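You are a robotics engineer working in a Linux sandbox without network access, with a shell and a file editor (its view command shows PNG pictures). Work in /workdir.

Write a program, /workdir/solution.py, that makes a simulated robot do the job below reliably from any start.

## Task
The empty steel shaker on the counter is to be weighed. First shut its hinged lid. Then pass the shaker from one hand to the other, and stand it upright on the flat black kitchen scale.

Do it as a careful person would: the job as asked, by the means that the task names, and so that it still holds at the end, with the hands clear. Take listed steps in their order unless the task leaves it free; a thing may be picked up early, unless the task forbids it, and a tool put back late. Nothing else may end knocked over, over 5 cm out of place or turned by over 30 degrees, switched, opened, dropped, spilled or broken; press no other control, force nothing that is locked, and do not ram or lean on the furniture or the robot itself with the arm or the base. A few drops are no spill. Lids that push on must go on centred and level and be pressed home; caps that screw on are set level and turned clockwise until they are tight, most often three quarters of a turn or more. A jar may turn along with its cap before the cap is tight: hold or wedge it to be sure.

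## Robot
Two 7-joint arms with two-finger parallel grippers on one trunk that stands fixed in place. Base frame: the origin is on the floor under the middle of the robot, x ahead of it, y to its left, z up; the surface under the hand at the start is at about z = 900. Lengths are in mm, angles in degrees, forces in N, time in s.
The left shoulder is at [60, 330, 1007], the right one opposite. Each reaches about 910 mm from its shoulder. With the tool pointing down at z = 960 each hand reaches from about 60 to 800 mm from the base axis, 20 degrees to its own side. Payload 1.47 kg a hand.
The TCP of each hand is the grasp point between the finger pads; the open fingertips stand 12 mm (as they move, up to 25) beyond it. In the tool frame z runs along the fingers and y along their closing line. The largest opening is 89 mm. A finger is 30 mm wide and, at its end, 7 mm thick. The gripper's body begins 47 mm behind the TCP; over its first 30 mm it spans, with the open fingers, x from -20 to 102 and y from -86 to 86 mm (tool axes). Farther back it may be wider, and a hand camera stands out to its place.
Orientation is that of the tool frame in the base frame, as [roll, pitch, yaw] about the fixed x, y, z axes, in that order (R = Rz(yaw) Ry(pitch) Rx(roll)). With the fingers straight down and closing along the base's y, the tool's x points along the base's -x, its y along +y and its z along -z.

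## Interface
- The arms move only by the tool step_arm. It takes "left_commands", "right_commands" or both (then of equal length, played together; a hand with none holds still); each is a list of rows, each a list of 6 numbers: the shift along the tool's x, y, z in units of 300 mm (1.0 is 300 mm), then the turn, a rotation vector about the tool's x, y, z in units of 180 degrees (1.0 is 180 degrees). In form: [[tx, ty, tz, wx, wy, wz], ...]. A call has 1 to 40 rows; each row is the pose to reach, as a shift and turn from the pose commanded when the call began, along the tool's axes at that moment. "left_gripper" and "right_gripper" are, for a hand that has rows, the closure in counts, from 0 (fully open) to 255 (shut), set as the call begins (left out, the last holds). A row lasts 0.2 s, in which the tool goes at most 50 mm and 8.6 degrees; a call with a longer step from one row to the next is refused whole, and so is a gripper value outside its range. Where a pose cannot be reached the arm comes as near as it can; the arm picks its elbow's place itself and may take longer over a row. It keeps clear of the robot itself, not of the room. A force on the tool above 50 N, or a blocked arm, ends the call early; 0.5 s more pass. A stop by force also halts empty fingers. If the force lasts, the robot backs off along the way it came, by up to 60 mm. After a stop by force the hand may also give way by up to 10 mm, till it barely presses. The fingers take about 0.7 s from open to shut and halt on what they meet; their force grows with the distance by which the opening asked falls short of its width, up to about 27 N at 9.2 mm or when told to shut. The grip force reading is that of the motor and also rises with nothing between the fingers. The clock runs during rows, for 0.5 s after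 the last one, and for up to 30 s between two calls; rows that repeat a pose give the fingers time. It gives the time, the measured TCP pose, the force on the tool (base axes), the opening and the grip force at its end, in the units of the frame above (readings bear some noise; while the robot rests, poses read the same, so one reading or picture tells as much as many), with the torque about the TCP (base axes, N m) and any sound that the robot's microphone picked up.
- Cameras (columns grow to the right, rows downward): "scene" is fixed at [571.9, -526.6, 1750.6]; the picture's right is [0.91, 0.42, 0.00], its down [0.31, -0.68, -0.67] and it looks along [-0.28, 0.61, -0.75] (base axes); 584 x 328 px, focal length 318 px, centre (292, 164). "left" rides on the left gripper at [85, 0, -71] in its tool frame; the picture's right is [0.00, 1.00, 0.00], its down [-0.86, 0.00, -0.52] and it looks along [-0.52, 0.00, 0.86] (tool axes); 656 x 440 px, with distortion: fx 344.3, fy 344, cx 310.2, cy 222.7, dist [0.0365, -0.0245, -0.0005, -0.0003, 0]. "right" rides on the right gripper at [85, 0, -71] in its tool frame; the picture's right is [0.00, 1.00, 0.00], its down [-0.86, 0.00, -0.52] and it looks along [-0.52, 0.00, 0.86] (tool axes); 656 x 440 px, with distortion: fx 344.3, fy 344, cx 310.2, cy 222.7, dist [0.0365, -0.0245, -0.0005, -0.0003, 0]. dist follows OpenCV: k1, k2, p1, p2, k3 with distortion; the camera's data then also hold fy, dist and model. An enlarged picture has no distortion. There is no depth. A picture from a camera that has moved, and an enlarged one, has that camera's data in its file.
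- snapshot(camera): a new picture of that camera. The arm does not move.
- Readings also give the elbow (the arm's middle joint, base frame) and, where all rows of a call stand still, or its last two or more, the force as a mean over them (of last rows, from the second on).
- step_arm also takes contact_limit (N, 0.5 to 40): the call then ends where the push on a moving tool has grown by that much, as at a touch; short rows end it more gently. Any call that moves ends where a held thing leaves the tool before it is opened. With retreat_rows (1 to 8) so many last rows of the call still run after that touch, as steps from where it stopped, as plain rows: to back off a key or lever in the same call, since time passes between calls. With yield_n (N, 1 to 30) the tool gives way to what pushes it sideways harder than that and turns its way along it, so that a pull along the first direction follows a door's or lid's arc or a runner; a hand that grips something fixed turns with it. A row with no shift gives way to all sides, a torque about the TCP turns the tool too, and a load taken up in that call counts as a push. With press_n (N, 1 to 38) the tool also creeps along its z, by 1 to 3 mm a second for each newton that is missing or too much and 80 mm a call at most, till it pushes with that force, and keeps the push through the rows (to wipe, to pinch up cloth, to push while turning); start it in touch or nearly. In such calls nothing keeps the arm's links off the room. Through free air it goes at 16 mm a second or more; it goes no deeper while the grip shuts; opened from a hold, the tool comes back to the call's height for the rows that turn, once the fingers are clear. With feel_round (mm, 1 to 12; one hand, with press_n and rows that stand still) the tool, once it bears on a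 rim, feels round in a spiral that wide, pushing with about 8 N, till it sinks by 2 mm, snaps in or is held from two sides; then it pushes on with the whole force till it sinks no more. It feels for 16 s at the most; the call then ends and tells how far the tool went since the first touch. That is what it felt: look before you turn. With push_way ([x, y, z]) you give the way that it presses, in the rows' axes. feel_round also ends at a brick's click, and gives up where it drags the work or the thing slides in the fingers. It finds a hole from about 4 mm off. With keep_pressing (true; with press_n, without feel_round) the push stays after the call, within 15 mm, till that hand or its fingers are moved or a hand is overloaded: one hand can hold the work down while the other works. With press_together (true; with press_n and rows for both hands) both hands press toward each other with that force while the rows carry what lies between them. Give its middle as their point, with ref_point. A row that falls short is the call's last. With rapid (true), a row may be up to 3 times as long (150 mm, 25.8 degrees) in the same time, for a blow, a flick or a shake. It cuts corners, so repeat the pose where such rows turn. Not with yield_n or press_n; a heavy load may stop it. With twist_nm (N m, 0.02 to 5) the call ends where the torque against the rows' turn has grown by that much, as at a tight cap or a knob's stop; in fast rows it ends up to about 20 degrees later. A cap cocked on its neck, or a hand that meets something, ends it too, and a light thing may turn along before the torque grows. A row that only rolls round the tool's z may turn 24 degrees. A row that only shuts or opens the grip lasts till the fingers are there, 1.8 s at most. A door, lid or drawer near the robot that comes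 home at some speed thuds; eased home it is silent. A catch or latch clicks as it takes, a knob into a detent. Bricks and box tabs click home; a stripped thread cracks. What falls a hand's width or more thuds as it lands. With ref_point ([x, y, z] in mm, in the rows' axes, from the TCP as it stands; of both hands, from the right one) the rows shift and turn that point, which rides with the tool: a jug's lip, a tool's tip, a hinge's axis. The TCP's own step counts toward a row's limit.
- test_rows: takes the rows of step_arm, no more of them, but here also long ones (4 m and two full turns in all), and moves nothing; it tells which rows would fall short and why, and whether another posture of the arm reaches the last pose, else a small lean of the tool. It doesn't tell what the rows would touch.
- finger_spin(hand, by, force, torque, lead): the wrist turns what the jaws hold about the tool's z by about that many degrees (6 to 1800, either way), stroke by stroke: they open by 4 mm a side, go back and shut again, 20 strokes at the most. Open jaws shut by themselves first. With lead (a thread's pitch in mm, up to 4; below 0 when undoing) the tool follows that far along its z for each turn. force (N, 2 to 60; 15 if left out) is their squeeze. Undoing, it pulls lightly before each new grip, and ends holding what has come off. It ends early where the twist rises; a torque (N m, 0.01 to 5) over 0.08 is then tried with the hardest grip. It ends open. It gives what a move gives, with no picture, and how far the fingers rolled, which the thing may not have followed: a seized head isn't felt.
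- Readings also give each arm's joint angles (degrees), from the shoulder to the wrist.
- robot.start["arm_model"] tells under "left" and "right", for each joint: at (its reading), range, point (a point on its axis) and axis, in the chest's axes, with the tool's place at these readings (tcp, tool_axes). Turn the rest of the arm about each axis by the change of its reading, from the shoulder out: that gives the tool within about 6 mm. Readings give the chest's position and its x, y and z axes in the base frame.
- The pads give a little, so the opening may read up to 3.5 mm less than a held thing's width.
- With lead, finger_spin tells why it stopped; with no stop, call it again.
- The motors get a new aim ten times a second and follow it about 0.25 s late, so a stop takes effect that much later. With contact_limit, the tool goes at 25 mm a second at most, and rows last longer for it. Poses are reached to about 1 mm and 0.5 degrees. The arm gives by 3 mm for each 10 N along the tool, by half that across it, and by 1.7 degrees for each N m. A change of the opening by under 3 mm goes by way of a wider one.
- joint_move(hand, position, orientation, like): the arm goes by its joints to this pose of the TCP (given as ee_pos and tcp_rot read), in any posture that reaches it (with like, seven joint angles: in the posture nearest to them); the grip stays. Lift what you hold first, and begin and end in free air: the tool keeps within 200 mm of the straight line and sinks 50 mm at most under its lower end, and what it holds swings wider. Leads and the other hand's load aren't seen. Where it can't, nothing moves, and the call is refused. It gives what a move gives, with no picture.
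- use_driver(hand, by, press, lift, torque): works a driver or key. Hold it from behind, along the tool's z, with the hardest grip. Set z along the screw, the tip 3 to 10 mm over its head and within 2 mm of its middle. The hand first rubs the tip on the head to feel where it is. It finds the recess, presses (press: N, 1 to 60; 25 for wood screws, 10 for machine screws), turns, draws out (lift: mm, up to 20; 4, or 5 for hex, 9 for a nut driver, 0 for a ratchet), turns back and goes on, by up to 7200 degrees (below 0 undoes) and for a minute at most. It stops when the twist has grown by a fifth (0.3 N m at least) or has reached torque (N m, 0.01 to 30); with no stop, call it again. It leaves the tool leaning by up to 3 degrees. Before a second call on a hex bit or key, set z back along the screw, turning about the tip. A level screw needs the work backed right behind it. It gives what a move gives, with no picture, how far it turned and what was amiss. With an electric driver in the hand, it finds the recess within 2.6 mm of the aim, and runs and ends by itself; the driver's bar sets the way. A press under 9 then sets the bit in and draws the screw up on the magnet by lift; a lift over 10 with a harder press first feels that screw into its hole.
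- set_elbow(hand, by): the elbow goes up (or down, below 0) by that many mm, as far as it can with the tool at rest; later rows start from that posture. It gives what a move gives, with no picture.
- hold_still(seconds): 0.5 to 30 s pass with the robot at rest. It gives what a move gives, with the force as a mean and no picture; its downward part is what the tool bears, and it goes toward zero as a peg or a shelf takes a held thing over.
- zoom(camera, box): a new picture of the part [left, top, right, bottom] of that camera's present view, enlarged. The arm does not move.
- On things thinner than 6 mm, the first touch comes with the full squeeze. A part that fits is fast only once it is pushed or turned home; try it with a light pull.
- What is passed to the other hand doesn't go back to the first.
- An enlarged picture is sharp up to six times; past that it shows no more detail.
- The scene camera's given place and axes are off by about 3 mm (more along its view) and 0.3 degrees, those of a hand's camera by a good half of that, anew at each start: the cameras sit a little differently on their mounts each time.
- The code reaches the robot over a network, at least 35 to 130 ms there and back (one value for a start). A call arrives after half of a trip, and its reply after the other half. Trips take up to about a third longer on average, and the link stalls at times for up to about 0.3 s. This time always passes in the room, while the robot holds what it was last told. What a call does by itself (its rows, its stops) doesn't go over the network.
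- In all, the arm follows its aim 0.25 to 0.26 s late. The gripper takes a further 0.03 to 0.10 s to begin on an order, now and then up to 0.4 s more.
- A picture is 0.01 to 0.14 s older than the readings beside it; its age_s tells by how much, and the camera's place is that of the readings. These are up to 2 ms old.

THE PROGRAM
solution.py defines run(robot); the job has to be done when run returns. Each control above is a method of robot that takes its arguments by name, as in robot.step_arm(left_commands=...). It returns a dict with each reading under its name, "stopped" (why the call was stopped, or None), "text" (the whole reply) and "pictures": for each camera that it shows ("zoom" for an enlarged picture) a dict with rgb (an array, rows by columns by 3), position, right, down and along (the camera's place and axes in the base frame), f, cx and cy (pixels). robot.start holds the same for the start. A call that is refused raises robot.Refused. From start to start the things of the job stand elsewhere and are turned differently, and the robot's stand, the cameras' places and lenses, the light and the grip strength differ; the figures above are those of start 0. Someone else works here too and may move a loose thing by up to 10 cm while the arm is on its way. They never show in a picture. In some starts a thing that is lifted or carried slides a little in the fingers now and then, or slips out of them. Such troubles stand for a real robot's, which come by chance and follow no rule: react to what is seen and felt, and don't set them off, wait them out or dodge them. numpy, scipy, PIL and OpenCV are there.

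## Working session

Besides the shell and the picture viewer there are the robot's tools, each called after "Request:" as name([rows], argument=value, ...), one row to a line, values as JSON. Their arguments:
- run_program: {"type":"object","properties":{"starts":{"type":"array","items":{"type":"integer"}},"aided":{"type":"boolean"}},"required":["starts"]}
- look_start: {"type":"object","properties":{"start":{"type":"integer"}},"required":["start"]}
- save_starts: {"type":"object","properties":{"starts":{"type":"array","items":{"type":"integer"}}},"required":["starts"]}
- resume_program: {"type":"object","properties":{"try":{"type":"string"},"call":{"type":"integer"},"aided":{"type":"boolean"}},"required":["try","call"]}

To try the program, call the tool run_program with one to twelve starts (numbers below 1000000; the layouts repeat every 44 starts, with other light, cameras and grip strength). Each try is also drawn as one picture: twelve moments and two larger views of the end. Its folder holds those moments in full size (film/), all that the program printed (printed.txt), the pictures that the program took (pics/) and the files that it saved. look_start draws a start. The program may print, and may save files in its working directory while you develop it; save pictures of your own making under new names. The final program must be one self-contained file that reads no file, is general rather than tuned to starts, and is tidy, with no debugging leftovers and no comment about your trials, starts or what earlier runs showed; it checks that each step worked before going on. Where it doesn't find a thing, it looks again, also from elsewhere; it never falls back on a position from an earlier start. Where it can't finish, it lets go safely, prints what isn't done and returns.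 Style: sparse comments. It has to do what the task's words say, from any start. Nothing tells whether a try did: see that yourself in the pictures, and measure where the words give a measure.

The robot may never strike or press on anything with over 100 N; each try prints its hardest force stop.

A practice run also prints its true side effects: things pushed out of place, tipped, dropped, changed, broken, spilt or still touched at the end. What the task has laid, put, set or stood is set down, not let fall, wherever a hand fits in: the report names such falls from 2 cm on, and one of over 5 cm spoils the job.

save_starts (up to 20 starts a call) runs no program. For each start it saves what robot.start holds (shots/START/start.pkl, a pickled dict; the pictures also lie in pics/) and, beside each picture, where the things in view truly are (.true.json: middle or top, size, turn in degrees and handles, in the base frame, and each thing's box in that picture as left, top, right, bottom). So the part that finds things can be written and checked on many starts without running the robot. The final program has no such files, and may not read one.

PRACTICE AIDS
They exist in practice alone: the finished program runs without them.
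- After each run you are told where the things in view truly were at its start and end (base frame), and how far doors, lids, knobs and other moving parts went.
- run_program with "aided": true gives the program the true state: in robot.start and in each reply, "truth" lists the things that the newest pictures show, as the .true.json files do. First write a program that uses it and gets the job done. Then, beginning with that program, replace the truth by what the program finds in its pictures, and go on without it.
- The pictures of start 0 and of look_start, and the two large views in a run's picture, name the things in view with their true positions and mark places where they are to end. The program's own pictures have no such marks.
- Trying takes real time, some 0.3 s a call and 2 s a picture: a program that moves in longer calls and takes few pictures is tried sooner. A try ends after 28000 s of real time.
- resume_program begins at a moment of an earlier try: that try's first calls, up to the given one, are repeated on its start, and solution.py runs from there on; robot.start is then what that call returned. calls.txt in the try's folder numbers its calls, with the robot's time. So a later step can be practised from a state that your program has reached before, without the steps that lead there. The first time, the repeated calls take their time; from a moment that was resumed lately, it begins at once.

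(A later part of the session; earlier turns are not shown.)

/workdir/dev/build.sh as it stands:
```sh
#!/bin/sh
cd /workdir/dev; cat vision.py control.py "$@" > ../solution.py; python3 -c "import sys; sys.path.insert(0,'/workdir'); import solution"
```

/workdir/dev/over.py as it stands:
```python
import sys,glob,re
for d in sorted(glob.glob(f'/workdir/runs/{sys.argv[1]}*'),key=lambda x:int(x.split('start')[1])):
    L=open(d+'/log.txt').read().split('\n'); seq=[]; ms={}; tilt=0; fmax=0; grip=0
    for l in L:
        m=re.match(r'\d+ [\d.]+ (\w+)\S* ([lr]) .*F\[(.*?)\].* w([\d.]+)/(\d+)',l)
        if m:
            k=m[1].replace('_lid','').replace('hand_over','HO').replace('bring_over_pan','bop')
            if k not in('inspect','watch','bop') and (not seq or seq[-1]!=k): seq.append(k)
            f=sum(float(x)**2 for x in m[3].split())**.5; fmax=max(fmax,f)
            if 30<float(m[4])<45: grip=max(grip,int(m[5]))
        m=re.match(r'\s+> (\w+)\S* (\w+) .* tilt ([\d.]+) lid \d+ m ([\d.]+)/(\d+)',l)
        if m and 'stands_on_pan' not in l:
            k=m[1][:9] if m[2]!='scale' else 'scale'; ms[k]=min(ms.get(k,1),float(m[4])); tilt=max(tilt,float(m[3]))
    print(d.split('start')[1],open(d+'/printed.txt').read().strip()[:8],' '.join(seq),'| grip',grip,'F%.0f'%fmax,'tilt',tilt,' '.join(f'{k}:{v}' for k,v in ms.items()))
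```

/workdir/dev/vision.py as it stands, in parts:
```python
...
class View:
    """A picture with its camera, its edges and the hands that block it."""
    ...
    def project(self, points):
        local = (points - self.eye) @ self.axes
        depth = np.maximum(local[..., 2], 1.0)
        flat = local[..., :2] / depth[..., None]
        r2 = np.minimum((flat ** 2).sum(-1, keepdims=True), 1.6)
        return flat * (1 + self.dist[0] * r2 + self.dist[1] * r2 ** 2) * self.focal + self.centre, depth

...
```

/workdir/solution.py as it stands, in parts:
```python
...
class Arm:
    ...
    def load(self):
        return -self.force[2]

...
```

```bash
cd /workdir; dev/build.sh; md5sum solution.py; python3 dev/over.py 025; grep -h -B1 "STOP" runs/025_start88021/log.txt | cut -c1-190; echo; grep -h "carry<\|check_hold\|draw_near<\|pick_up<p" runs/025_start88041/log.txt | sed -E 's/the force on the tool changed by as much as was a//; s/\[[-0-9 ]{19,}\]//' | cut -c1-130; python3 -m pyflakes solution.py 2>&1 | head; awk 'length>120' solution.py; grep -n "over_shaker\|behind_handle\|on_post" solution.py
```

```text
fee915099ce034e1ab548a741f9da479  solution.py
88015 Done: th tip press ease_home press grasp pick_up carry HO reach_round HO carry set_down | grip 28 F11 tilt 1.2 survey:0.8 scale:0.91 find_shak:0.78 still_the:0.92 check_hol:0.79
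88021 Done: th tip press ease_home press grasp pick_up carry HO reach_round HO carry set_down | grip 28 F11 tilt 0.9 survey:0.83 scale:0.82 find_shak:0.86 still_the:0.96 check_hol:0.79
88032 Done: th tip press ease_home press grasp pick_up carry HO reach_round HO carry set_down | grip 28 F10 tilt 1.4 survey:0.82 scale:0.65 find_shak:0.88 still_the:0.95 check_hol:0.82
88033 Done: th tip press ease_home press grasp pick_up carry HO reach_round HO carry set_down | grip 28 F11 tilt 1.1 survey:0.79 scale:0.82 find_shak:0.88 still_the:0.91 check_hol:0.79
88034 Done: th tip press ease_home press grasp pick_up carry HO reach_round HO carry set_down | grip 24 F14 tilt 3.0 survey:0.82 scale:0.63 find_shak:0.85 still_the:0.95 check_hol:0.78
88037 Done: th tip press ease_home press grasp pick_up carry set_down grasp pick_up carry set_down grasp pick_up carry HO reach_round HO carry set_down | grip 28 F10 tilt 4.2 survey:0.83 scale:0.87 find_shak:0.87 still_the:0.91 check_hol:0.78
88038 Done: th tip press ease_home press grasp draw_near set_down grasp pick_up carry set_down grasp pick_up carry HO reach_round HO carry set_down | grip 28 F11 tilt 3.5 survey:0.84 scale:0.79 find_shak:0.83 still_the:0.93 check_hol:0.73
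88039 Done: th press ease_home press grasp pick_up carry set_down grasp pick_up carry set_down grasp pick_up carry HO reach_round HO carry set_down | grip 28 F11 tilt 2.4 survey:0.68 scale:0.74 find_shak:0.77 still_the:0.89 check_hol:0.77
88041 Done: th tip press ease_home press grasp draw_near set_down grasp pick_up carry HO reach_round HO carry set_down grasp pick_up carry set_down grasp pick_up carry set_down | grip 28 F11 tilt 9.1 survey:0.78 scale:0.74 find_shak:0.82 still_the:0.35 check_hol:0.73
88042 Done: th tip press ease_home press grasp pick_up carry set_down grasp pick_up carry HO reach_round HO carry set_down | grip 28 F11 tilt 4.6 survey:0.83 scale:0.79 find_shak:0.89 still_the:0.92 check_hol:0.79
88043 Done: th tip press ease_home press grasp pick_up carry HO reach_round HO carry set_down | grip 28 F11 tilt 2.8 survey:0.78 scale:0.75 find_shak:0.78 still_the:0.93 check_hol:0.77
88082 Done: th tip press ease_home press grasp draw_near set_down grasp pick_up carry HO reach_round HO carry set_down | grip 28 F12 tilt 4.8 survey:0.81 scale:0.85 find_shak:0.76 still_the:0.32 check_hol:0.65
10 33.7 press_lid<shut_lid l [518 138 1088] [163 0 -0] F[0 0 -1] T0.02 w0.0/23 [30 4 -7 93 0 84 -174] 
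11 36.2 press_lid<shut_lid l [515 136 1067] [163 0 -0] F[-0 -0 1] T0.04 w0.0/23 [30 3 -7 97 0 80 -174] STOP  the force on the tool changed by as much as was a
--
28 52.5 ease_home<press_lid l [515 136 1061] [163 -0 -0] F[-3 2 9] T0.07 w0.0/22 [30 3 -7 99 0 78 -174] 
29 53.6 ease_home<press_lid l [514 136 1056] [163 -0 0] F[0 0 1] T0.05 w0.0/22 [30 3 -7 99 0 78 -174] STOP  the force on the tool passed its limit at 50 N (t heard: click
--
60 95.6 bring_over_pan<place r [536 -5 988] [-90 43 0] F[-0 1 -4] T0.28 w41.9/28 [13 10 10 112 51 52 82] 
61 98.1 carry<bring_over_pan r [539 -43 989] [-90 43 0] F[0 -0 -9] T0.35 w41.9/28 [10 8 8 113 50 56 79] STOP  the force on the tool changed by as much as was a
--
    > find_scale<bring_over_pan scale 1 [559.1 -264.5 918.0] yaw 0.2 tilt 0.0 lid 0 m 0.97/145 
69 115.3 set_down<place r [558 -308 964] [-90 44 0] F[0 -0 -6] T0.46 w41.9/28 [-9 13 -7 108 44 79 57] STOP  the force on the tool changed by as much as was a

39 77.9 draw_near<pass_shaker l [706 234 1020] [-174 0 -2] F[-1 -0 -10] T0.20 w32.2/27  
40 85.0 draw_near<pass_shaker l [619 121 1022] [-175 0 -2] F[0 0 -11] T0.24 w32.2/28  
    > check_hold<draw_near track_shaker 2 [587.9 117.8 909.2] yaw 5.2 tilt 2.3 lid 0 m 0.73/283 
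60 109.7 pick_up<pass_shaker l [658 166 1052] [-170 -0 -0] F[-0 0 -10] T0.22 w32.3/28  
62 118.6 carry<pass_shaker l [587 88 1053] [90 -0 0] F[-1 -0 -9] T0.24 w32.3/28  
    > check_hold<hand_over track_shaker 2 [586.9 123.2 942.8] yaw -90.0 tilt 0.6 lid 0 m 0.86/246 
    > check_hold<hand_over track_shaker 2 [587.3 121.2 942.1] yaw -90.0 tilt 1.3 lid 0 m 0.95/241 
    > check_hold<reach_round track_shaker 2 [587.4 120.2 942.0] yaw -90.2 tilt 1.7 lid 0 m 0.94/162 
    > check_hold<hand_over track_shaker 2 [587.7 123.4 941.3] yaw -90.2 tilt 0.8 lid 0 m 0.95/119 
    > check_hold<bring_over_pan track_shaker 2 [588.1 122.9 937.4] yaw -90.3 tilt 2.1 lid 0 m 0.86/243 
81 141.8 carry<bring_over_pan r [604 -2 997] [-90 44 0] F[0 -2 -3] T0.10 w42.0/28  STOP  
    > check_hold<bring_over_pan track_shaker 2 [604.4 47.0 901.3] yaw -89.9 tilt 0.5 lid 0 m 0.81/381 
99 161.4 pick_up<place r [604 0 1050] [-89 34 1] F[-0 1 -10] T0.32 w32.2/28  
    > check_hold<bring_over_pan track_shaker 2 [604.1 41.6 907.8] yaw -89.2 tilt 1.4 lid 0 m 0.87/432 
103 164.8 carry<bring_over_pan r [604 -4 1087] [-89 37 0] F[2 -0 0] T0.06 w0.1/21  STOP  the held thing left the tool; the command
119 183.3 pick_up<place r [600 -1 1053] [-85 35 3] F[-1 1 -10] T0.22 w32.2/28  
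    > check_hold<bring_over_pan track_shaker 2 [597.6 40.2 909.1] yaw -84.7 tilt 1.6 lid 0 m 0.85/439 
123 200.0 carry<bring_over_pan r [658 -315 1084] [-90 37 -0] F[1 -0 -10] T0.27 w32.2/28  
    > check_hold<bring_over_pan track_shaker 2 [659.9 -287.6 938.1] yaw -90.0 tilt 8.3 lid 0 m 0.83/416 
128 204.2 carry<bring_over_pan r [658 -315 1085] [-90 44 0] F[0 0 -10] T0.26 w32.2/28  
    > check_hold<bring_over_pan track_shaker 2 [659.7 -284.4 939.1] yaw -90.0 tilt 8.5 lid 0 m 0.82/387 
133 207.4 carry<bring_over_pan r [660 -298 1089] [-90 44 0] F[0 -0 -10] T0.28 w32.2/28  
    > check_hold<bring_over_pan track_shaker 2 [660.4 -270.2 942.3] yaw -90.0 tilt 9.1 lid 0 m 0.85/386 
python3.13: No module named pyflakes
589:def over_shaker(x, z):
594:def behind_handle(x, z, slant):
599:def on_post(sideways=0.0, slant=0.0):
694:            tool = expected @ over_shaker(-10, 300 if self.lid > LID_ON_CATCH else 235)
716:        tools = [self.shaker @ over_shaker(x, z + FINGERTIP) for x, _, z in points]
867:            if self.giver.spare_reach(raised @ on_post(*lean)) > 0:
873:        if self.grasp(self.giver, on_post(*self.needed_lean())):
894:        grip = behind_handle(70.5, 46.0, 42 + 0.7 * self.shaker.tilt)
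910:            if self.giver.spare_reach(self.shaker.shifted(CARRY_HEIGHT * UP) @ on_post()) < -8:
912:            elif self.pick_up(self.giver, on_post()):
949:            if self.holder or self.pick_up(self.taker, behind_handle(71.0, 112.0, 35.0)):
```

Request:
run_program(starts=[132001,132002,132005,132007,132009,132013,132014,132017,132024,132026,132038,132041], aided=false)

```text
start 132001: the program ran to its end; ended at 173 s after 104 calls; force stops 0; side effects: none; picture: runs/026_start132001/film.png
truly, at the start (base frame, mm): shaker lid middle [493.0, 377.0, 1088.0], turned to 100.0 degrees (shut 0.0, open 100.0); steel shaker middle [502.0, 344.0, 965.0], turned 105.0 degrees; kitchen scale pan top [491.0, -150.0, 918.0], turned -90.0 degrees; kitchen scale tare button middle [387.0, -205.0, 919.0], slid to -0.0 (shut 0.0, open 2.0); kitchen scale middle [473.0, -150.0, 909.0], turned -90.0 degrees
truly, at the end (base frame, mm): shaker lid middle [492.0, -133.0, 1045.0], turned to -0.0 degrees (shut 0.0, open 100.0); steel shaker middle [492.0, -152.0, 983.0], turned -90.0 degrees; kitchen scale tare button middle [387.0, -205.0, 919.0], slid to -0.0 (shut 0.0, open 2.0); kitchen scale middle [473.0, -150.0, 909.0], turned -90.0 degrees; lane three send button middle [707.0, 170.0, 902.0], slid to -0.0 (shut 0.0, open 2.0); sponge middle [470.0, -610.0, 916.0]; lane five send button middle [729.0, -294.0, 902.0], slid to -0.0 (shut 0.0, open 2.0); lane four send button middle [711.0, -62.0, 902.0], slid to -0.0 (shut 0.0, open 2.0)
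truly, parts that move: shaker lid turns from 0 (shut) to 100 (open) degrees: 100 at the start, -0 to 100 on the way, -0 at the end; kitchen scale tare button slides from 0 (shut) to 2 (open) mm: -0 at the start, -0 to -0 on the way, -0 at the end; lane two send button slides from 0 (shut) to 2 (open) mm: -0 at the start, -0 to -0 on the way, -0 at the end; lane three send button slides from 0 (shut) to 2 (open) mm: -0 at the start, -0 to -0 on the way, -0 at the end; lane one send button slides from 0 (shut) to 2 (open) mm: -0 at the start, -0 to -0 on the way, -0 at the end; lane four send button slides from 0 (shut) to 2 (open) mm: -0 at the start, -0 to -0 on the way, -0 at the end; lane five send button slides from 0 (shut) to 2 (open) mm: -0 at the start, -0 to -0 on the way, -0 at the end
Done: the lid is shut, and the shaker has changed hands and stands on the scale.

start 132002: the program ran to its end; ended at 119 s after 70 calls; force stops 0; side effects: none; picture: runs/026_start132002/film.png
truly, at the start (base frame, mm): shaker lid middle [525.0, 278.0, 1088.0], turned to 100.0 degrees (shut 0.0, open 100.0); steel shaker middle [530.0, 245.0, 965.0], turned 98.0 degrees; kitchen scale pan top [458.0, -34.0, 918.0], turned -90.0 degrees; kitchen scale tare button middle [354.0, -89.0, 919.0], slid to -0.0 (shut 0.0, open 2.0); kitchen scale middle [440.0, -34.0, 909.0], turned -90.0 degrees
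truly, at the end (base frame, mm): shaker lid middle [459.0, -12.0, 1045.0], turned to -0.0 degrees (shut 0.0, open 100.0); steel shaker middle [459.0, -32.0, 983.0], turned -90.0 degrees; kitchen scale tare button middle [354.0, -89.0, 919.0], slid to -0.0 (shut 0.0, open 2.0); kitchen scale middle [440.0, -34.0, 909.0], turned -90.0 degrees; lane three send button middle [607.0, 170.0, 902.0], slid to -0.0 (shut 0.0, open 2.0); lane five send button middle [629.0, -294.0, 902.0], slid to -0.0 (shut 0.0, open 2.0); lane two send button middle [621.0, 402.0, 902.0], slid to -0.0 (shut 0.0, open 2.0); lane four send button middle [611.0, -62.0, 902.0], slid to -0.0 (shut 0.0, open 2.0)
truly, parts that move: shaker lid turns from 0 (shut) to 100 (open) degrees: 100 at the start, -0 to 100 on the way, -0 at the end; kitchen scale tare button slides from 0 (shut) to 2 (open) mm: -0 at the start, -0 to -0 on the way, -0 at the end; lane five send button slides from 0 (shut) to 2 (open) mm: -0 at the start, -0 to -0 on the way, -0 at the end; lane four send button slides from 0 (shut) to 2 (open) mm: -0 at the start, -0 to -0 on the way, -0 at the end; lane three send button slides from 0 (shut) to 2 (open) mm: -0 at the start, -0 to -0 on the way, -0 at the end; lane two send button slides from 0 (shut) to 2 (open) mm: -0 at the start, -0 to -0 on the way, -0 at the end; lane one send button slides from 0 (shut) to 2 (open) mm: -0 at the start, -0 to -0 on the way, -0 at the end
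Done: the lid is shut, and the shaker has changed hands and stands on the scale.

start 132005: the program ran to its end; ended at 110 s after 66 calls; force stops 0; side effects: none; picture: runs/026_start132005/film.png
truly, at the start (base frame, mm): shaker lid middle [456.0, 301.0, 1088.0], turned to 100.0 degrees (shut 0.0, open 100.0); steel shaker middle [431.0, 278.0, 965.0], turned 42.0 degrees; kitchen scale pan top [508.0, -169.0, 918.0], turned -90.0 degrees; kitchen scale tare button middle [404.0, -224.0, 919.0], slid to -0.0 (shut 0.0, open 2.0); kitchen scale middle [490.0, -169.0, 909.0], turned -90.0 degrees
truly, at the end (base frame, mm): shaker lid middle [507.0, -147.0, 1045.0], turned to -0.0 degrees (shut 0.0, open 100.0); steel shaker middle [507.0, -166.0, 983.0], turned -90.0 degrees; kitchen scale tare button middle [404.0, -224.0, 919.0], slid to -0.0 (shut 0.0, open 2.0); kitchen scale middle [490.0, -169.0, 909.0], turned -90.0 degrees; sponge middle [420.0, -560.0, 916.0]; lane three send button middle [657.0, 220.0, 902.0], slid to -0.0 (shut 0.0, open 2.0); lane four send button middle [661.0, -11.0, 902.0], slid to -0.0 (shut 0.0, open 2.0); lane five send button middle [679.0, -244.0, 902.0], slid to -0.0 (shut 0.0, open 2.0); lane six send button middle [713.0, -477.0, 902.0], slid to -0.0 (shut 0.0, open 2.0)
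truly, parts that move: shaker lid turns from 0 (shut) to 100 (open) degrees: 100 at the start, -0 to 100 on the way, -0 at the end; kitchen scale tare button slides from 0 (shut) to 2 (open) mm: -0 at the start, -0 to -0 on the way, -0 at the end; lane five send button slides from 0 (shut) to 2 (open) mm: -0 at the start, -0 to -0 on the way, -0 at the end; lane six send button slides from 0 (shut) to 2 (open) mm: -0 at the start, -0 to -0 on the way, -0 at the end; lane three send button slides from 0 (shut) to 2 (open) mm: -0 at the start, -0 to -0 on the way, -0 at the end; lane two send button slides from 0 (shut) to 2 (open) mm: -0 at the start, -0 to -0 on the way, -0 at the end; lane four send button slides from 0 (shut) to 2 (open) mm: -0 at the start, -0 to -0 on the way, -0 at the end
Done: the lid is shut, and the shaker has changed hands and stands on the scale.

start 132007: the program ran to its end; ended at 128 s after 76 calls; force stops 0; side effects: none; picture: runs/026_start132007/film.png
truly, at the start (base frame, mm): shaker lid middle [396.0, 171.0, 1088.0], turned to 100.0 degrees (shut 0.0, open 100.0); steel shaker middle [430.0, 175.0, 965.0], turned -175.0 degrees; kitchen scale pan top [508.0, -275.0, 918.0], turned -90.0 degrees; kitchen scale tare button middle [404.0, -330.0, 919.0], slid to -0.0 (shut 0.0, open 2.0); kitchen scale middle [490.0, -275.0, 909.0], turned -90.0 degrees
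truly, at the end (base frame, mm): shaker lid middle [509.0, -255.0, 1045.0], turned to -0.0 degrees (shut 0.0, open 100.0); steel shaker middle [509.0, -274.0, 983.0], turned -91.0 degrees; sponge middle [420.0, -560.0, 916.0]; kitchen scale tare button middle [404.0, -330.0, 919.0], slid to -0.0 (shut 0.0, open 2.0); kitchen scale middle [490.0, -275.0, 909.0], turned -90.0 degrees; lane four send button middle [661.0, -12.0, 902.0], slid to -0.0 (shut 0.0, open 2.0); lane three send button middle [657.0, 220.0, 902.0], slid to -0.0 (shut 0.0, open 2.0); lane six send button middle [713.0, -477.0, 902.0], slid to -0.0 (shut 0.0, open 2.0); coaster middle [450.0, -770.0, 915.0], turned -76.0 degrees; lane five send button middle [679.0, -244.0, 902.0], slid to -0.0 (shut 0.0, open 2.0); coaster middle [450.0, -770.0, 909.0], turned -83.0 degrees; coaster middle [450.0, -770.0, 903.0], turned -90.0 degrees
truly, parts that move: shaker lid turns from 0 (shut) to 100 (open) degrees: 100 at the start, -0 to 100 on the way, -0 at the end; kitchen scale tare button slides from 0 (shut) to 2 (open) mm: -0 at the start, -0 to -0 on the way, -0 at the end; lane six send button slides from 0 (shut) to 2 (open) mm: -0 at the start, -0 to -0 on the way, -0 at the end; lane five send button slides from 0 (shut) to 2 (open) mm: -0 at the start, -0 to -0 on the way, -0 at the end; lane three send button slides from 0 (shut) to 2 (open) mm: -0 at the start, -0 to -0 on the way, -0 at the end; lane four send button slides from 0 (shut) to 2 (open) mm: -0 at the start, -0 to -0 on the way, -0 at the end; lane two send button slides from 0 (shut) to 2 (open) mm: -0 at the start, -0 to -0 on the way, -0 at the end
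Done: the lid is shut, and the shaker has changed hands and stands on the scale.

start 132009: the program ran to its end; ended at 115 s after 69 calls; force stops 0; side effects: none; picture: runs/026_start132009/film.png
truly, at the start (base frame, mm): shaker lid middle [423.0, 99.0, 1088.0], turned to 100.0 degrees (shut 0.0, open 100.0); steel shaker middle [452.0, 81.0, 965.0], turned 149.0 degrees; kitchen scale pan top [558.0, -95.0, 918.0], turned -90.0 degrees; kitchen scale tare button middle [454.0, -150.0, 919.0], slid to -0.0 (shut 0.0, open 2.0); kitchen scale middle [540.0, -95.0, 909.0], turned -90.0 degrees
truly, at the end (base frame, mm): shaker lid middle [558.0, -76.0, 1045.0], turned to -0.0 degrees (shut 0.0, open 100.0); steel shaker middle [558.0, -95.0, 983.0], turned -90.0 degrees; kitchen scale tare button middle [454.0, -150.0, 919.0], slid to -0.0 (shut 0.0, open 2.0); kitchen scale middle [540.0, -95.0, 909.0], turned -90.0 degrees; lane three send button middle [707.0, 120.0, 902.0], slid to -0.0 (shut 0.0, open 2.0); lane five send button middle [729.0, -344.0, 902.0], slid to -0.0 (shut 0.0, open 2.0); lane two send button middle [721.0, 352.0, 902.0], slid to -0.0 (shut 0.0, open 2.0); lane four send button middle [711.0, -112.0, 902.0], slid to -0.0 (shut 0.0, open 2.0)
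truly, parts that move: shaker lid turns from 0 (shut) to 100 (open) degrees: 100 at the start, -0 to 100 on the way, -0 at the end; kitchen scale tare button slides from 0 (shut) to 2 (open) mm: -0 at the start, -0 to -0 on the way, -0 at the end; lane five send button slides from 0 (shut) to 2 (open) mm: -0 at the start, -0 to -0 on the way, -0 at the end; lane four send button slides from 0 (shut) to 2 (open) mm: -0 at the start, -0 to -0 on the way, -0 at the end; lane three send button slides from 0 (shut) to 2 (open) mm: -0 at the start, -0 to -0 on the way, -0 at the end; lane two send button slides from 0 (shut) to 2 (open) mm: -0 at the start, -0 to -0 on the way, -0 at the end; lane six send button slides from 0 (shut) to 2 (open) mm: -0 at the start, -0 to -0 on the way, -0 at the end
Done: the lid is shut, and the shaker has changed hands and stands on the scale.

start 132013: the program ran to its end; ended at 136 s after 83 calls; force stops 0; side effects: none; picture: runs/026_start132013/film.png
truly, at the start (base frame, mm): shaker lid middle [442.0, 138.0, 1088.0], turned to 100.0 degrees (shut 0.0, open 100.0); steel shaker middle [467.0, 115.0, 965.0], turned 138.0 degrees; kitchen scale pan top [422.0, -150.0, 918.0], turned -90.0 degrees; kitchen scale tare button middle [318.0, -205.0, 919.0], slid to -0.0 (shut 0.0, open 2.0); kitchen scale middle [404.0, -150.0, 909.0], turned -90.0 degrees
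truly, at the end (base frame, mm): shaker lid middle [422.0, -134.0, 1045.0], turned to -0.0 degrees (shut 0.0, open 100.0); steel shaker middle [423.0, -153.0, 983.0], turned -90.0 degrees; kitchen scale tare button middle [318.0, -205.0, 919.0], slid to -0.0 (shut 0.0, open 2.0); kitchen scale middle [404.0, -150.0, 909.0], turned -90.0 degrees; sponge middle [420.0, -610.0, 916.0]; lane three send button middle [657.0, 170.0, 902.0], slid to -0.0 (shut 0.0, open 2.0); lane five send button middle [679.0, -294.0, 902.0], slid to -0.0 (shut 0.0, open 2.0)
truly, parts that move: shaker lid turns from 0 (shut) to 100 (open) degrees: 100 at the start, -0 to 100 on the way, -0 at the end; kitchen scale tare button slides from 0 (shut) to 2 (open) mm: -0 at the start, -0 to -0 on the way, -0 at the end; lane five send button slides from 0 (shut) to 2 (open) mm: -0 at the start, -0 to -0 on the way, -0 at the end; lane three send button slides from 0 (shut) to 2 (open) mm: -0 at the start, -0 to -0 on the way, -0 at the end; lane four send button slides from 0 (shut) to 2 (open) mm: -0 at the start, -0 to -0 on the way, -0 at the end; lane two send button slides from 0 (shut) to 2 (open) mm: -0 at the start, -0 to -0 on the way, -0 at the end
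Done: the lid is shut, and the shaker has changed hands and stands on the scale.

start 132014: the program ran to its end; ended at 124 s after 71 calls; force stops 0; side effects: none; picture: runs/026_start132014/film.png
truly, at the start (base frame, mm): shaker lid middle [480.0, 414.0, 1088.0], turned to 100.0 degrees (shut 0.0, open 100.0); steel shaker middle [514.0, 416.0, 965.0], turned -176.0 degrees; kitchen scale pan top [558.0, -74.0, 918.0], turned -90.0 degrees; kitchen scale tare button middle [454.0, -129.0, 919.0], slid to -0.0 (shut 0.0, open 2.0); kitchen scale middle [540.0, -74.0, 909.0], turned -90.0 degrees
truly, at the end (base frame, mm): shaker lid middle [560.0, -51.0, 1045.0], turned to -0.0 degrees (shut 0.0, open 100.0); steel shaker middle [560.0, -71.0, 983.0], turned -90.0 degrees; kitchen scale tare button middle [454.0, -129.0, 919.0], slid to -0.0 (shut 0.0, open 2.0); kitchen scale middle [540.0, -74.0, 909.0], turned -90.0 degrees; lane three send button middle [707.0, 170.0, 902.0], slid to -0.0 (shut 0.0, open 2.0); lane five send button middle [729.0, -294.0, 902.0], slid to -0.0 (shut 0.0, open 2.0); lane two send button middle [721.0, 402.0, 902.0], slid to -0.0 (shut 0.0, open 2.0); lane four send button middle [711.0, -61.0, 902.0], slid to -0.0 (shut 0.0, open 2.0)
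truly, parts that move: shaker lid turns from 0 (shut) to 100 (open) degrees: 100 at the start, -0 to 100 on the way, -0 at the end; kitchen scale tare button slides from 0 (shut) to 2 (open) mm: -0 at the start, -0 to -0 on the way, -0 at the end; lane five send button slides from 0 (shut) to 2 (open) mm: -0 at the start, -0 to -0 on the way, -0 at the end; lane four send button slides from 0 (shut) to 2 (open) mm: -0 at the start, -0 to -0 on the way, -0 at the end; lane two send button slides from 0 (shut) to 2 (open) mm: -0 at the start, -0 to -0 on the way, -0 at the end; lane one send button slides from 0 (shut) to 2 (open) mm: -0 at the start, -0 to -0 on the way, -0 at the end; lane three send button slides from 0 (shut) to 2 (open) mm: -0 at the start, -0 to -0 on the way, -0 at the end; lane six send button slides from 0 (shut) to 2 (open) mm: -0 at the start, -0 to -0 on the way, -0 at the end
Done: the lid is shut, and the shaker has changed hands and stands on the scale.

start 132017: the program ran to its end; ended at 226 s after 153 calls; force stops 0; side effects: none; picture: runs/026_start132017/film.png
truly, at the start (base frame, mm): shaker lid middle [438.0, 412.0, 1088.0], turned to 100.0 degrees (shut 0.0, open 100.0); steel shaker middle [409.0, 394.0, 965.0], turned 31.0 degrees; kitchen scale pan top [458.0, 71.0, 918.0], turned -90.0 degrees; kitchen scale tare button middle [354.0, 16.0, 919.0], slid to -0.0 (shut 0.0, open 2.0); kitchen scale middle [440.0, 71.0, 909.0], turned -90.0 degrees
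truly, at the end (base frame, mm): shaker lid middle [457.0, 87.0, 1045.0], turned to -0.0 degrees (shut 0.0, open 100.0); steel shaker middle [457.0, 67.0, 983.0], turned -90.0 degrees; kitchen scale tare button middle [354.0, 16.0, 919.0], slid to -0.0 (shut 0.0, open 2.0); kitchen scale middle [440.0, 71.0, 909.0], turned -90.0 degrees; lane two send button middle [621.0, 452.0, 902.0], slid to -0.0 (shut 0.0, open 2.0); lane four send button middle [611.0, -12.0, 902.0], slid to -0.0 (shut 0.0, open 2.0); lane three send button middle [607.0, 220.0, 902.0], slid to -0.0 (shut 0.0, open 2.0); lane five send button middle [629.0, -244.0, 902.0], slid to -0.0 (shut 0.0, open 2.0)
truly, parts that move: shaker lid turns from 0 (shut) to 100 (open) degrees: 100 at the start, -0 to 100 on the way, -0 at the end; kitchen scale tare button slides from 0 (shut) to 2 (open) mm: -0 at the start, -0 to -0 on the way, -0 at the end; lane four send button slides from 0 (shut) to 2 (open) mm: -0 at the start, -0 to -0 on the way, -0 at the end; lane five send button slides from 0 (shut) to 2 (open) mm: -0 at the start, -0 to -0 on the way, -0 at the end; lane two send button slides from 0 (shut) to 2 (open) mm: -0 at the start, -0 to -0 on the way, -0 at the end; lane three send button slides from 0 (shut) to 2 (open) mm: -0 at the start, -0 to -0 on the way, -0 at the end; lane one send button slides from 0 (shut) to 2 (open) mm: -0 at the start, -0 to -0 on the way, -0 at the end
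Done: the lid is shut, and the shaker has changed hands and stands on the scale.

start 132024: the program ran to its end; ended at 120 s after 72 calls; force stops 0; side effects: none; picture: runs/026_start132024/film.png
truly, at the start (base frame, mm): shaker lid middle [526.0, 22.0, 1088.0], turned to 100.0 degrees (shut 0.0, open 100.0); steel shaker middle [512.0, 53.0, 965.0], turned -65.0 degrees; kitchen scale pan top [558.0, -209.0, 918.0], turned -90.0 degrees; kitchen scale tare button middle [454.0, -264.0, 919.0], slid to -0.0 (shut 0.0, open 2.0); kitchen scale middle [540.0, -209.0, 909.0], turned -90.0 degrees
truly, at the end (base frame, mm): shaker lid middle [559.0, -188.0, 1045.0], turned to -0.0 degrees (shut 0.0, open 100.0); steel shaker middle [559.0, -208.0, 983.0], turned -90.0 degrees; kitchen scale tare button middle [454.0, -264.0, 919.0], slid to -0.0 (shut 0.0, open 2.0); sponge middle [470.0, -560.0, 916.0]; kitchen scale middle [540.0, -209.0, 909.0], turned -90.0 degrees; lane three send button middle [707.0, 220.0, 902.0], slid to -0.0 (shut 0.0, open 2.0); lane four send button middle [711.0, -12.0, 902.0], slid to -0.0 (shut 0.0, open 2.0); lane six send button middle [763.0, -477.0, 902.0], slid to -0.0 (shut 0.0, open 2.0); lane five send button middle [729.0, -244.0, 902.0], slid to -0.0 (shut 0.0, open 2.0); sugar syrup pump middle [765.0, -760.0, 1093.0], slid to -0.0 (shut 0.0, open 18.0)
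truly, parts that move: shaker lid turns from 0 (shut) to 100 (open) degrees: 100 at the start, -0 to 100 on the way, -0 at the end; kitchen scale tare button slides from 0 (shut) to 2 (open) mm: -0 at the start, -0 to -0 on the way, -0 at the end; lane six send button slides from 0 (shut) to 2 (open) mm: -0 at the start, -0 to -0 on the way, -0 at the end; lane five send button slides from 0 (shut) to 2 (open) mm: -0 at the start, -0 to -0 on the way, -0 at the end; sugar syrup pump slides from 0 (shut) to 18 (open) mm: -0 at the start, -0 to -0 on the way, -0 at the end; lane four send button slides from 0 (shut) to 2 (open) mm: -0 at the start, -0 to -0 on the way, -0 at the end; lane three send button slides from 0 (shut) to 2 (open) mm: -0 at the start, -0 to -0 on the way, -0 at the end; lane two send button slides from 0 (shut) to 2 (open) mm: -0 at the start, -0 to -0 on the way, -0 at the end
Done: the lid is shut, and the shaker has changed hands and stands on the scale.

start 132026: the program ran to its end; ended at 177 s after 116 calls; force stops 0; side effects: none; picture: runs/026_start132026/film.png
truly, at the start (base frame, mm): shaker lid middle [501.0, 11.0, 1088.0], turned to 100.0 degrees (shut 0.0, open 100.0); steel shaker middle [511.0, 44.0, 965.0], turned -107.0 degrees; kitchen scale pan top [551.0, -150.0, 918.0], turned -90.0 degrees; kitchen scale tare button middle [447.0, -205.0, 919.0], slid to -0.0 (shut 0.0, open 2.0)
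truly, at the end (base frame, mm): shaker lid middle [550.0, -138.0, 1045.0], turned to -0.0 degrees (shut 0.0, open 100.0); steel shaker middle [550.0, -158.0, 983.0], turned -90.0 degrees; lane three send button middle [657.0, 170.0, 902.0], slid to -0.0 (shut 0.0, open 2.0); kitchen scale tare button middle [447.0, -205.0, 919.0], slid to -0.0 (shut 0.0, open 2.0); lane five send button middle [679.0, -294.0, 902.0], slid to -0.0 (shut 0.0, open 2.0); kitchen scale middle [533.0, -150.0, 909.0], turned -90.0 degrees; lane four send button middle [661.0, -62.0, 902.0], slid to -0.0 (shut 0.0, open 2.0); lane six send button middle [713.0, -527.0, 902.0], slid to -0.0 (shut 0.0, open 2.0); sponge middle [420.0, -610.0, 916.0]; lane two send button middle [671.0, 402.0, 902.0], slid to -0.0 (shut 0.0, open 2.0)
truly, parts that move: shaker lid turns from 0 (shut) to 100 (open) degrees: 100 at the start, -0 to 100 on the way, -0 at the end; kitchen scale tare button slides from 0 (shut) to 2 (open) mm: -0 at the start, -0 to -0 on the way, -0 at the end; lane five send button slides from 0 (shut) to 2 (open) mm: -0 at the start, -0 to -0 on the way, -0 at the end; lane six send button slides from 0 (shut) to 2 (open) mm: -0 at the start, -0 to -0 on the way, -0 at the end; lane four send button slides from 0 (shut) to 2 (open) mm: -0 at the start, -0 to -0 on the way, -0 at the end; lane three send button slides from 0 (shut) to 2 (open) mm: -0 at the start, -0 to -0 on the way, -0 at the end; lane two send button slides from 0 (shut) to 2 (open) mm: -0 at the start, -0 to -0 on the way, -0 at the end
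Done: the lid is shut, and the shaker has changed hands and stands on the scale.

start 132038: the program ran to its end; ended at 173 s after 94 calls; force stops 0; side effects: none; picture: runs/026_start132038/film.png
truly, at the start (base frame, mm): shaker lid middle [701.0, 276.0, 1088.0], turned to 100.0 degrees (shut 0.0, open 100.0); steel shaker middle [677.0, 252.0, 965.0], turned 43.0 degrees; kitchen scale pan top [658.0, -206.0, 918.0], turned -90.0 degrees
truly, at the end (base frame, mm): shaker lid middle [659.0, -186.0, 1045.0], turned to -0.0 degrees (shut 0.0, open 100.0); steel shaker middle [659.0, -206.0, 983.0], turned -90.0 degrees; kitchen scale tare button middle [554.0, -261.0, 919.0], slid to -0.0 (shut 0.0, open 2.0); kitchen scale middle [640.0, -206.0, 909.0], turned -90.0 degrees; lane two send button middle [821.0, 252.0, 902.0], slid to -0.0 (shut 0.0, open 2.0); lane five send button middle [829.0, -444.0, 902.0], slid to -0.0 (shut 0.0, open 2.0); lane three send button middle [807.0, 20.0, 902.0], slid to -0.0 (shut 0.0, open 2.0); lane four send button middle [811.0, -212.0, 902.0], slid to -0.0 (shut 0.0, open 2.0)
truly, parts that move: shaker lid turns from 0 (shut) to 100 (open) degrees: 100 at the start, -0 to 100 on the way, -0 at the end; kitchen scale tare button slides from 0 (shut) to 2 (open) mm: -0 at the start, -0 to -0 on the way, -0 at the end; lane four send button slides from 0 (shut) to 2 (open) mm: -0 at the start, -0 to -0 on the way, -0 at the end; lane three send button slides from 0 (shut) to 2 (open) mm: -0 at the start, -0 to -0 on the way, -0 at the end; lane two send button slides from 0 (shut) to 2 (open) mm: -0 at the start, -0 to -0 on the way, -0 at the end; lane one send button slides from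 0 (shut) to 2 (open) mm: -0 at the start, -0 to -0 on the way, -0 at the end; lane five send button slides from 0 (shut) to 2 (open) mm: -0 at the start, -0 to -0 on the way, -0 at the end; lane six send button slides from 0 (shut) to 2 (open) mm: -0 at the start, -0 to -0 on the way, -0 at the end
Done: the lid is shut, and the shaker has changed hands and stands on the scale.

start 132041: the program ran to its end; ended at 150 s after 84 calls; force stops 0; side effects: none; picture: runs/026_start132041/film.png
truly, at the start (base frame, mm): shaker lid middle [705.0, 235.0, 1088.0], turned to 100.0 degrees (shut 0.0, open 100.0); steel shaker middle [671.0, 232.0, 965.0], turned 5.0 degrees; kitchen scale pan top [658.0, -268.0, 918.0], turned -90.0 degrees
truly, at the end (base frame, mm): shaker lid middle [660.0, -247.0, 1045.0], turned to -0.0 degrees (shut 0.0, open 100.0); steel shaker middle [660.0, -266.0, 983.0], turned -90.0 degrees; kitchen scale tare button middle [554.0, -323.0, 919.0], slid to -0.0 (shut 0.0, open 2.0); kitchen scale middle [640.0, -268.0, 909.0], turned -90.0 degrees; sponge middle [570.0, -660.0, 916.0]; lane three send button middle [807.0, 120.0, 902.0], slid to -0.0 (shut 0.0, open 2.0); lane five send button middle [829.0, -344.0, 902.0], slid to -0.0 (shut 0.0, open 2.0); lane six send button middle [863.0, -577.0, 902.0], slid to -0.0 (shut 0.0, open 2.0); lane two send button middle [821.0, 352.0, 902.0], slid to -0.0 (shut 0.0, open 2.0); lane four send button middle [811.0, -112.0, 902.0], slid to -0.0 (shut 0.0, open 2.0)
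truly, parts that move: shaker lid turns from 0 (shut) to 100 (open) degrees: 100 at the start, -0 to 100 on the way, -0 at the end; kitchen scale tare button slides from 0 (shut) to 2 (open) mm: -0 at the start, -0 to -0 on the way, -0 at the end; lane five send button slides from 0 (shut) to 2 (open) mm: -0 at the start, -0 to -0 on the way, -0 at the end; lane six send button slides from 0 (shut) to 2 (open) mm: -0 at the start, -0 to -0 on the way, -0 at the end; lane three send button slides from 0 (shut) to 2 (open) mm: -0 at the start, -0 to -0 on the way, -0 at the end; lane two send button slides from 0 (shut) to 2 (open) mm: -0 at the start, -0 to -0 on the way, -0 at the end; lane four send button slides from 0 (shut) to 2 (open) mm: -0 at the start, -0 to -0 on the way, -0 at the end; lane one send button slides from 0 (shut) to 2 (open) mm: -0 at the start, -0 to -0 on the way, -0 at the end
Done: the lid is shut, and the shaker has changed hands and stands on the scale.
```

View /workdir/runs/026_start132017/film.png

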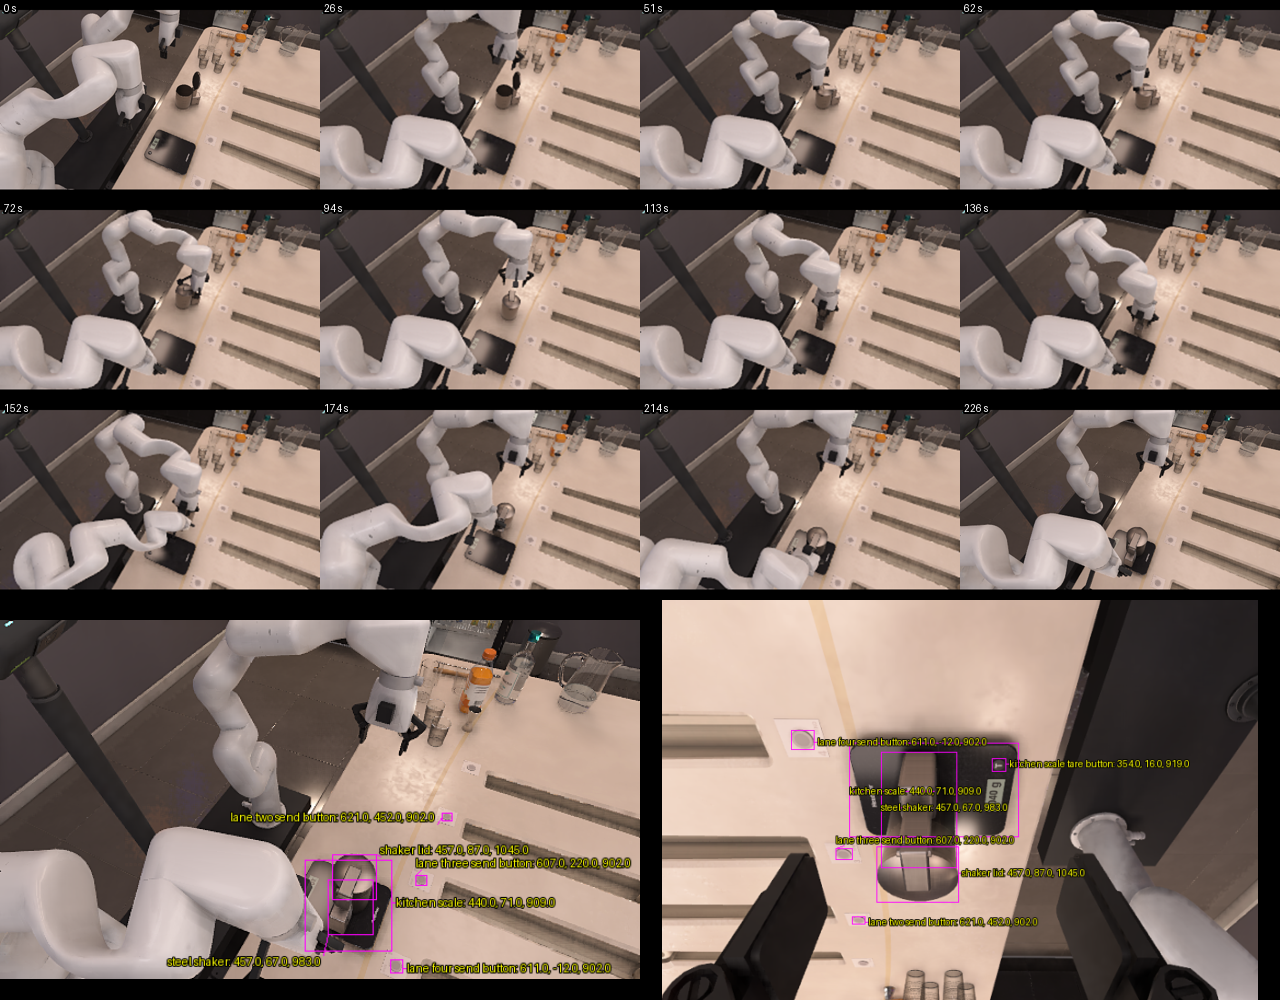

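```bash
cd /workdir; md5sum solution.py runs/026_start132017/solution.py; grep -n "open(\|pickle\|truth\|_forced" solution.py; python3 - <<'E'
import json,glob,numpy as np,os
for d in sorted(glob.glob('runs/026_*')):
    seq=[]
    for f in sorted(glob.glob(d+'/pics/*_left.json')+glob.glob(d+'/pics/*_right.json')):
        j=json.load(open(f)); h=f.split('_')[-1][0]
        p,a,dn=(np.array(j[k]) for k in ('position','along','down'))
        x=-0.52*a-0.86*dn; z=0.86*a-0.52*dn; t=p-85*x+71*z
        k=None
        if h=='l' and t[2]<1025: k='Lgrasp'
        elif h=='l' and t[2]>1120 and not any(s.startswith('R') for s in seq): k='.'
        elif h=='r' and t[2]<1003: k='Rblock'
        elif h=='r' and t[2]<1038: k='Rgrasp'
        elif h=='r' and t[2]>1150 and any(s.startswith('R') for s in seq): k='.'
        if k and (not seq or seq[-1]!=k): seq.append(k)
    print(d[-6:],sum(1 for _ in open(d+'/calls.txt')),' '.join(s for s in seq if s!='.'),'| pngs',len(glob.glob(d+'/pics/*.png')))
E
```

```text
fee915099ce034e1ab548a741f9da479  solution.py
fee915099ce034e1ab548a741f9da479  runs/026_start132017/solution.py
132001 104 Lgrasp Lgrasp Lgrasp Rblock | pngs 38
132002 70 Lgrasp Rblock | pngs 26
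132005 66 Lgrasp Rblock | pngs 26
132007 76 Lgrasp Rblock | pngs 28
132009 69 Lgrasp Rblock | pngs 26
132013 83 Lgrasp Lgrasp Rgrasp Rblock | pngs 29
132014 71 Lgrasp Rblock | pngs 26
132017 153 Lgrasp Lgrasp Lgrasp Rblock Rgrasp | pngs 62
132024 72 Lgrasp Rblock | pngs 26
132026 116 Lgrasp Lgrasp Rblock Rgrasp | pngs 47
132038 94 Lgrasp Lgrasp Rblock | pngs 33
132041 84 Lgrasp Lgrasp Rgrasp Rblock | pngs 31
```

```bash
cd /workdir; python3 - <<'E'
import json,glob,numpy as np,cv2,sys
sys.path.insert(0,'/workdir/dev'); import vision as V
tiles=[]
for s in (132001,132013,132017,132026):
    d=f'runs/026_start{s}'; P=[]
    for f in sorted(glob.glob(d+'/pics/*_left.json')+glob.glob(d+'/pics/*_right.json')):
        j=json.load(open(f)); p,a,dn=(np.array(j[k]) for k in ('position','along','down'))
        x=-0.52*a-0.86*dn; z=0.86*a-0.52*dn
        P.append((f,f.split('_')[-1][0],p-85*x+71*z,j))
    for i in range(2,len(P)-3):
        a,b,c,e=P[i:i+4]
        left=a[1]=='l' and 1035<a[2][2]<1070 and b[1]=='r' and c[1]=='l' and c[2][2]>1120 and e[1]=='l'
        right=a[1]=='l' and a[2][2]>1150 and b[1]=='r' and b[2][2]<1100 and e[1]=='r' and e[2][2]>1150 and i<len(P)-9
        if left or right:
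            cam,held=(b,a) if left else (a,b)
            im=cv2.imread(cam[0][:-4]+'png'); j=dict(cam[3]); j['rgb']=im; j.setdefault('f',j.get('fx'))
            u,v=V.View(j,[]).project(np.r_[held[2][:2],985.])[0].astype(int)
            u=int(np.clip(u,120,536)); v=int(np.clip(v,120,320)); t=cv2.resize(im[v-120:v+120,u-120:u+120][::-1,::-1],(300,300))
            cv2.putText(t,f'{s} {cam[0].split("/")[-1][:5]}',(4,16),0,.5,(0,255,255),1); tiles.append(t)
tiles+=[np.zeros_like(tiles[0])]*(-len(tiles)%4)
cv2.imwrite('dev/regrips.jpg',np.vstack([np.hstack(tiles[i:i+4]) for i in range(0,len(tiles),4)]))
E
```

```text
(no output)
```

View /workdir/dev/regrips.jpg

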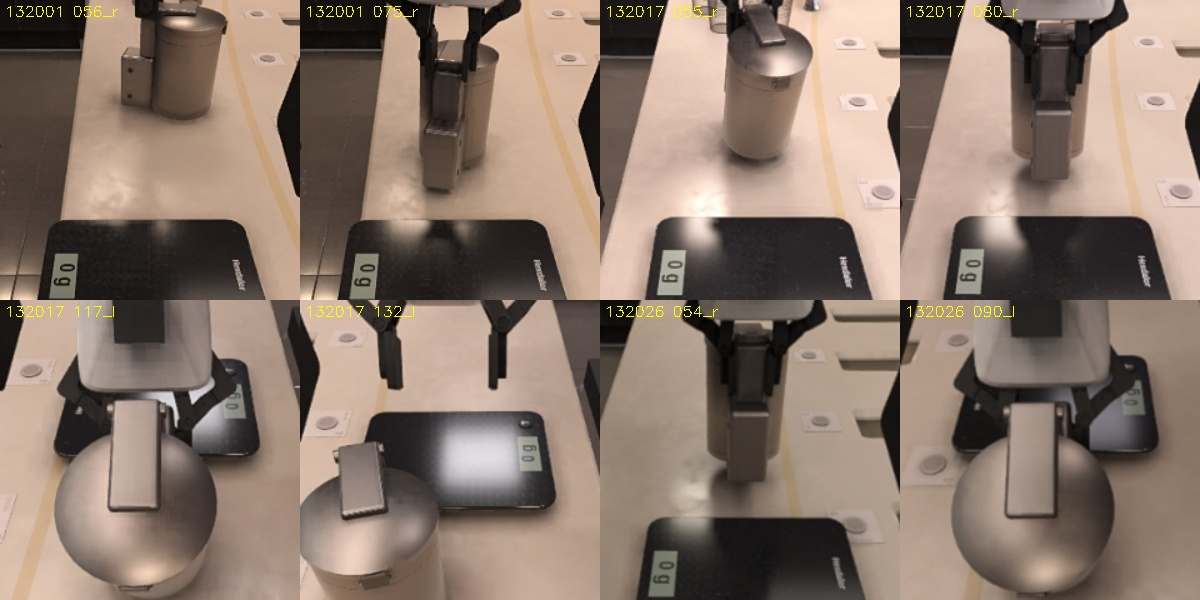

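```bash
cd /workdir && md5sum solution.py && wc -l solution.py && python3 -m py_compile solution.py && echo compiled && grep -nE "open\(|truth|pickle|imwrite|imread|np\.load|np\.save" solution.py; ls; ls -d */ | head -30
```

```text
fee915099ce034e1ab548a741f9da479  solution.py
989 solution.py
compiled
__pycache__
dev
pics
runs
shots
solution.py
start0
__pycache__/
dev/
pics/
runs/
shots/
start0/
```

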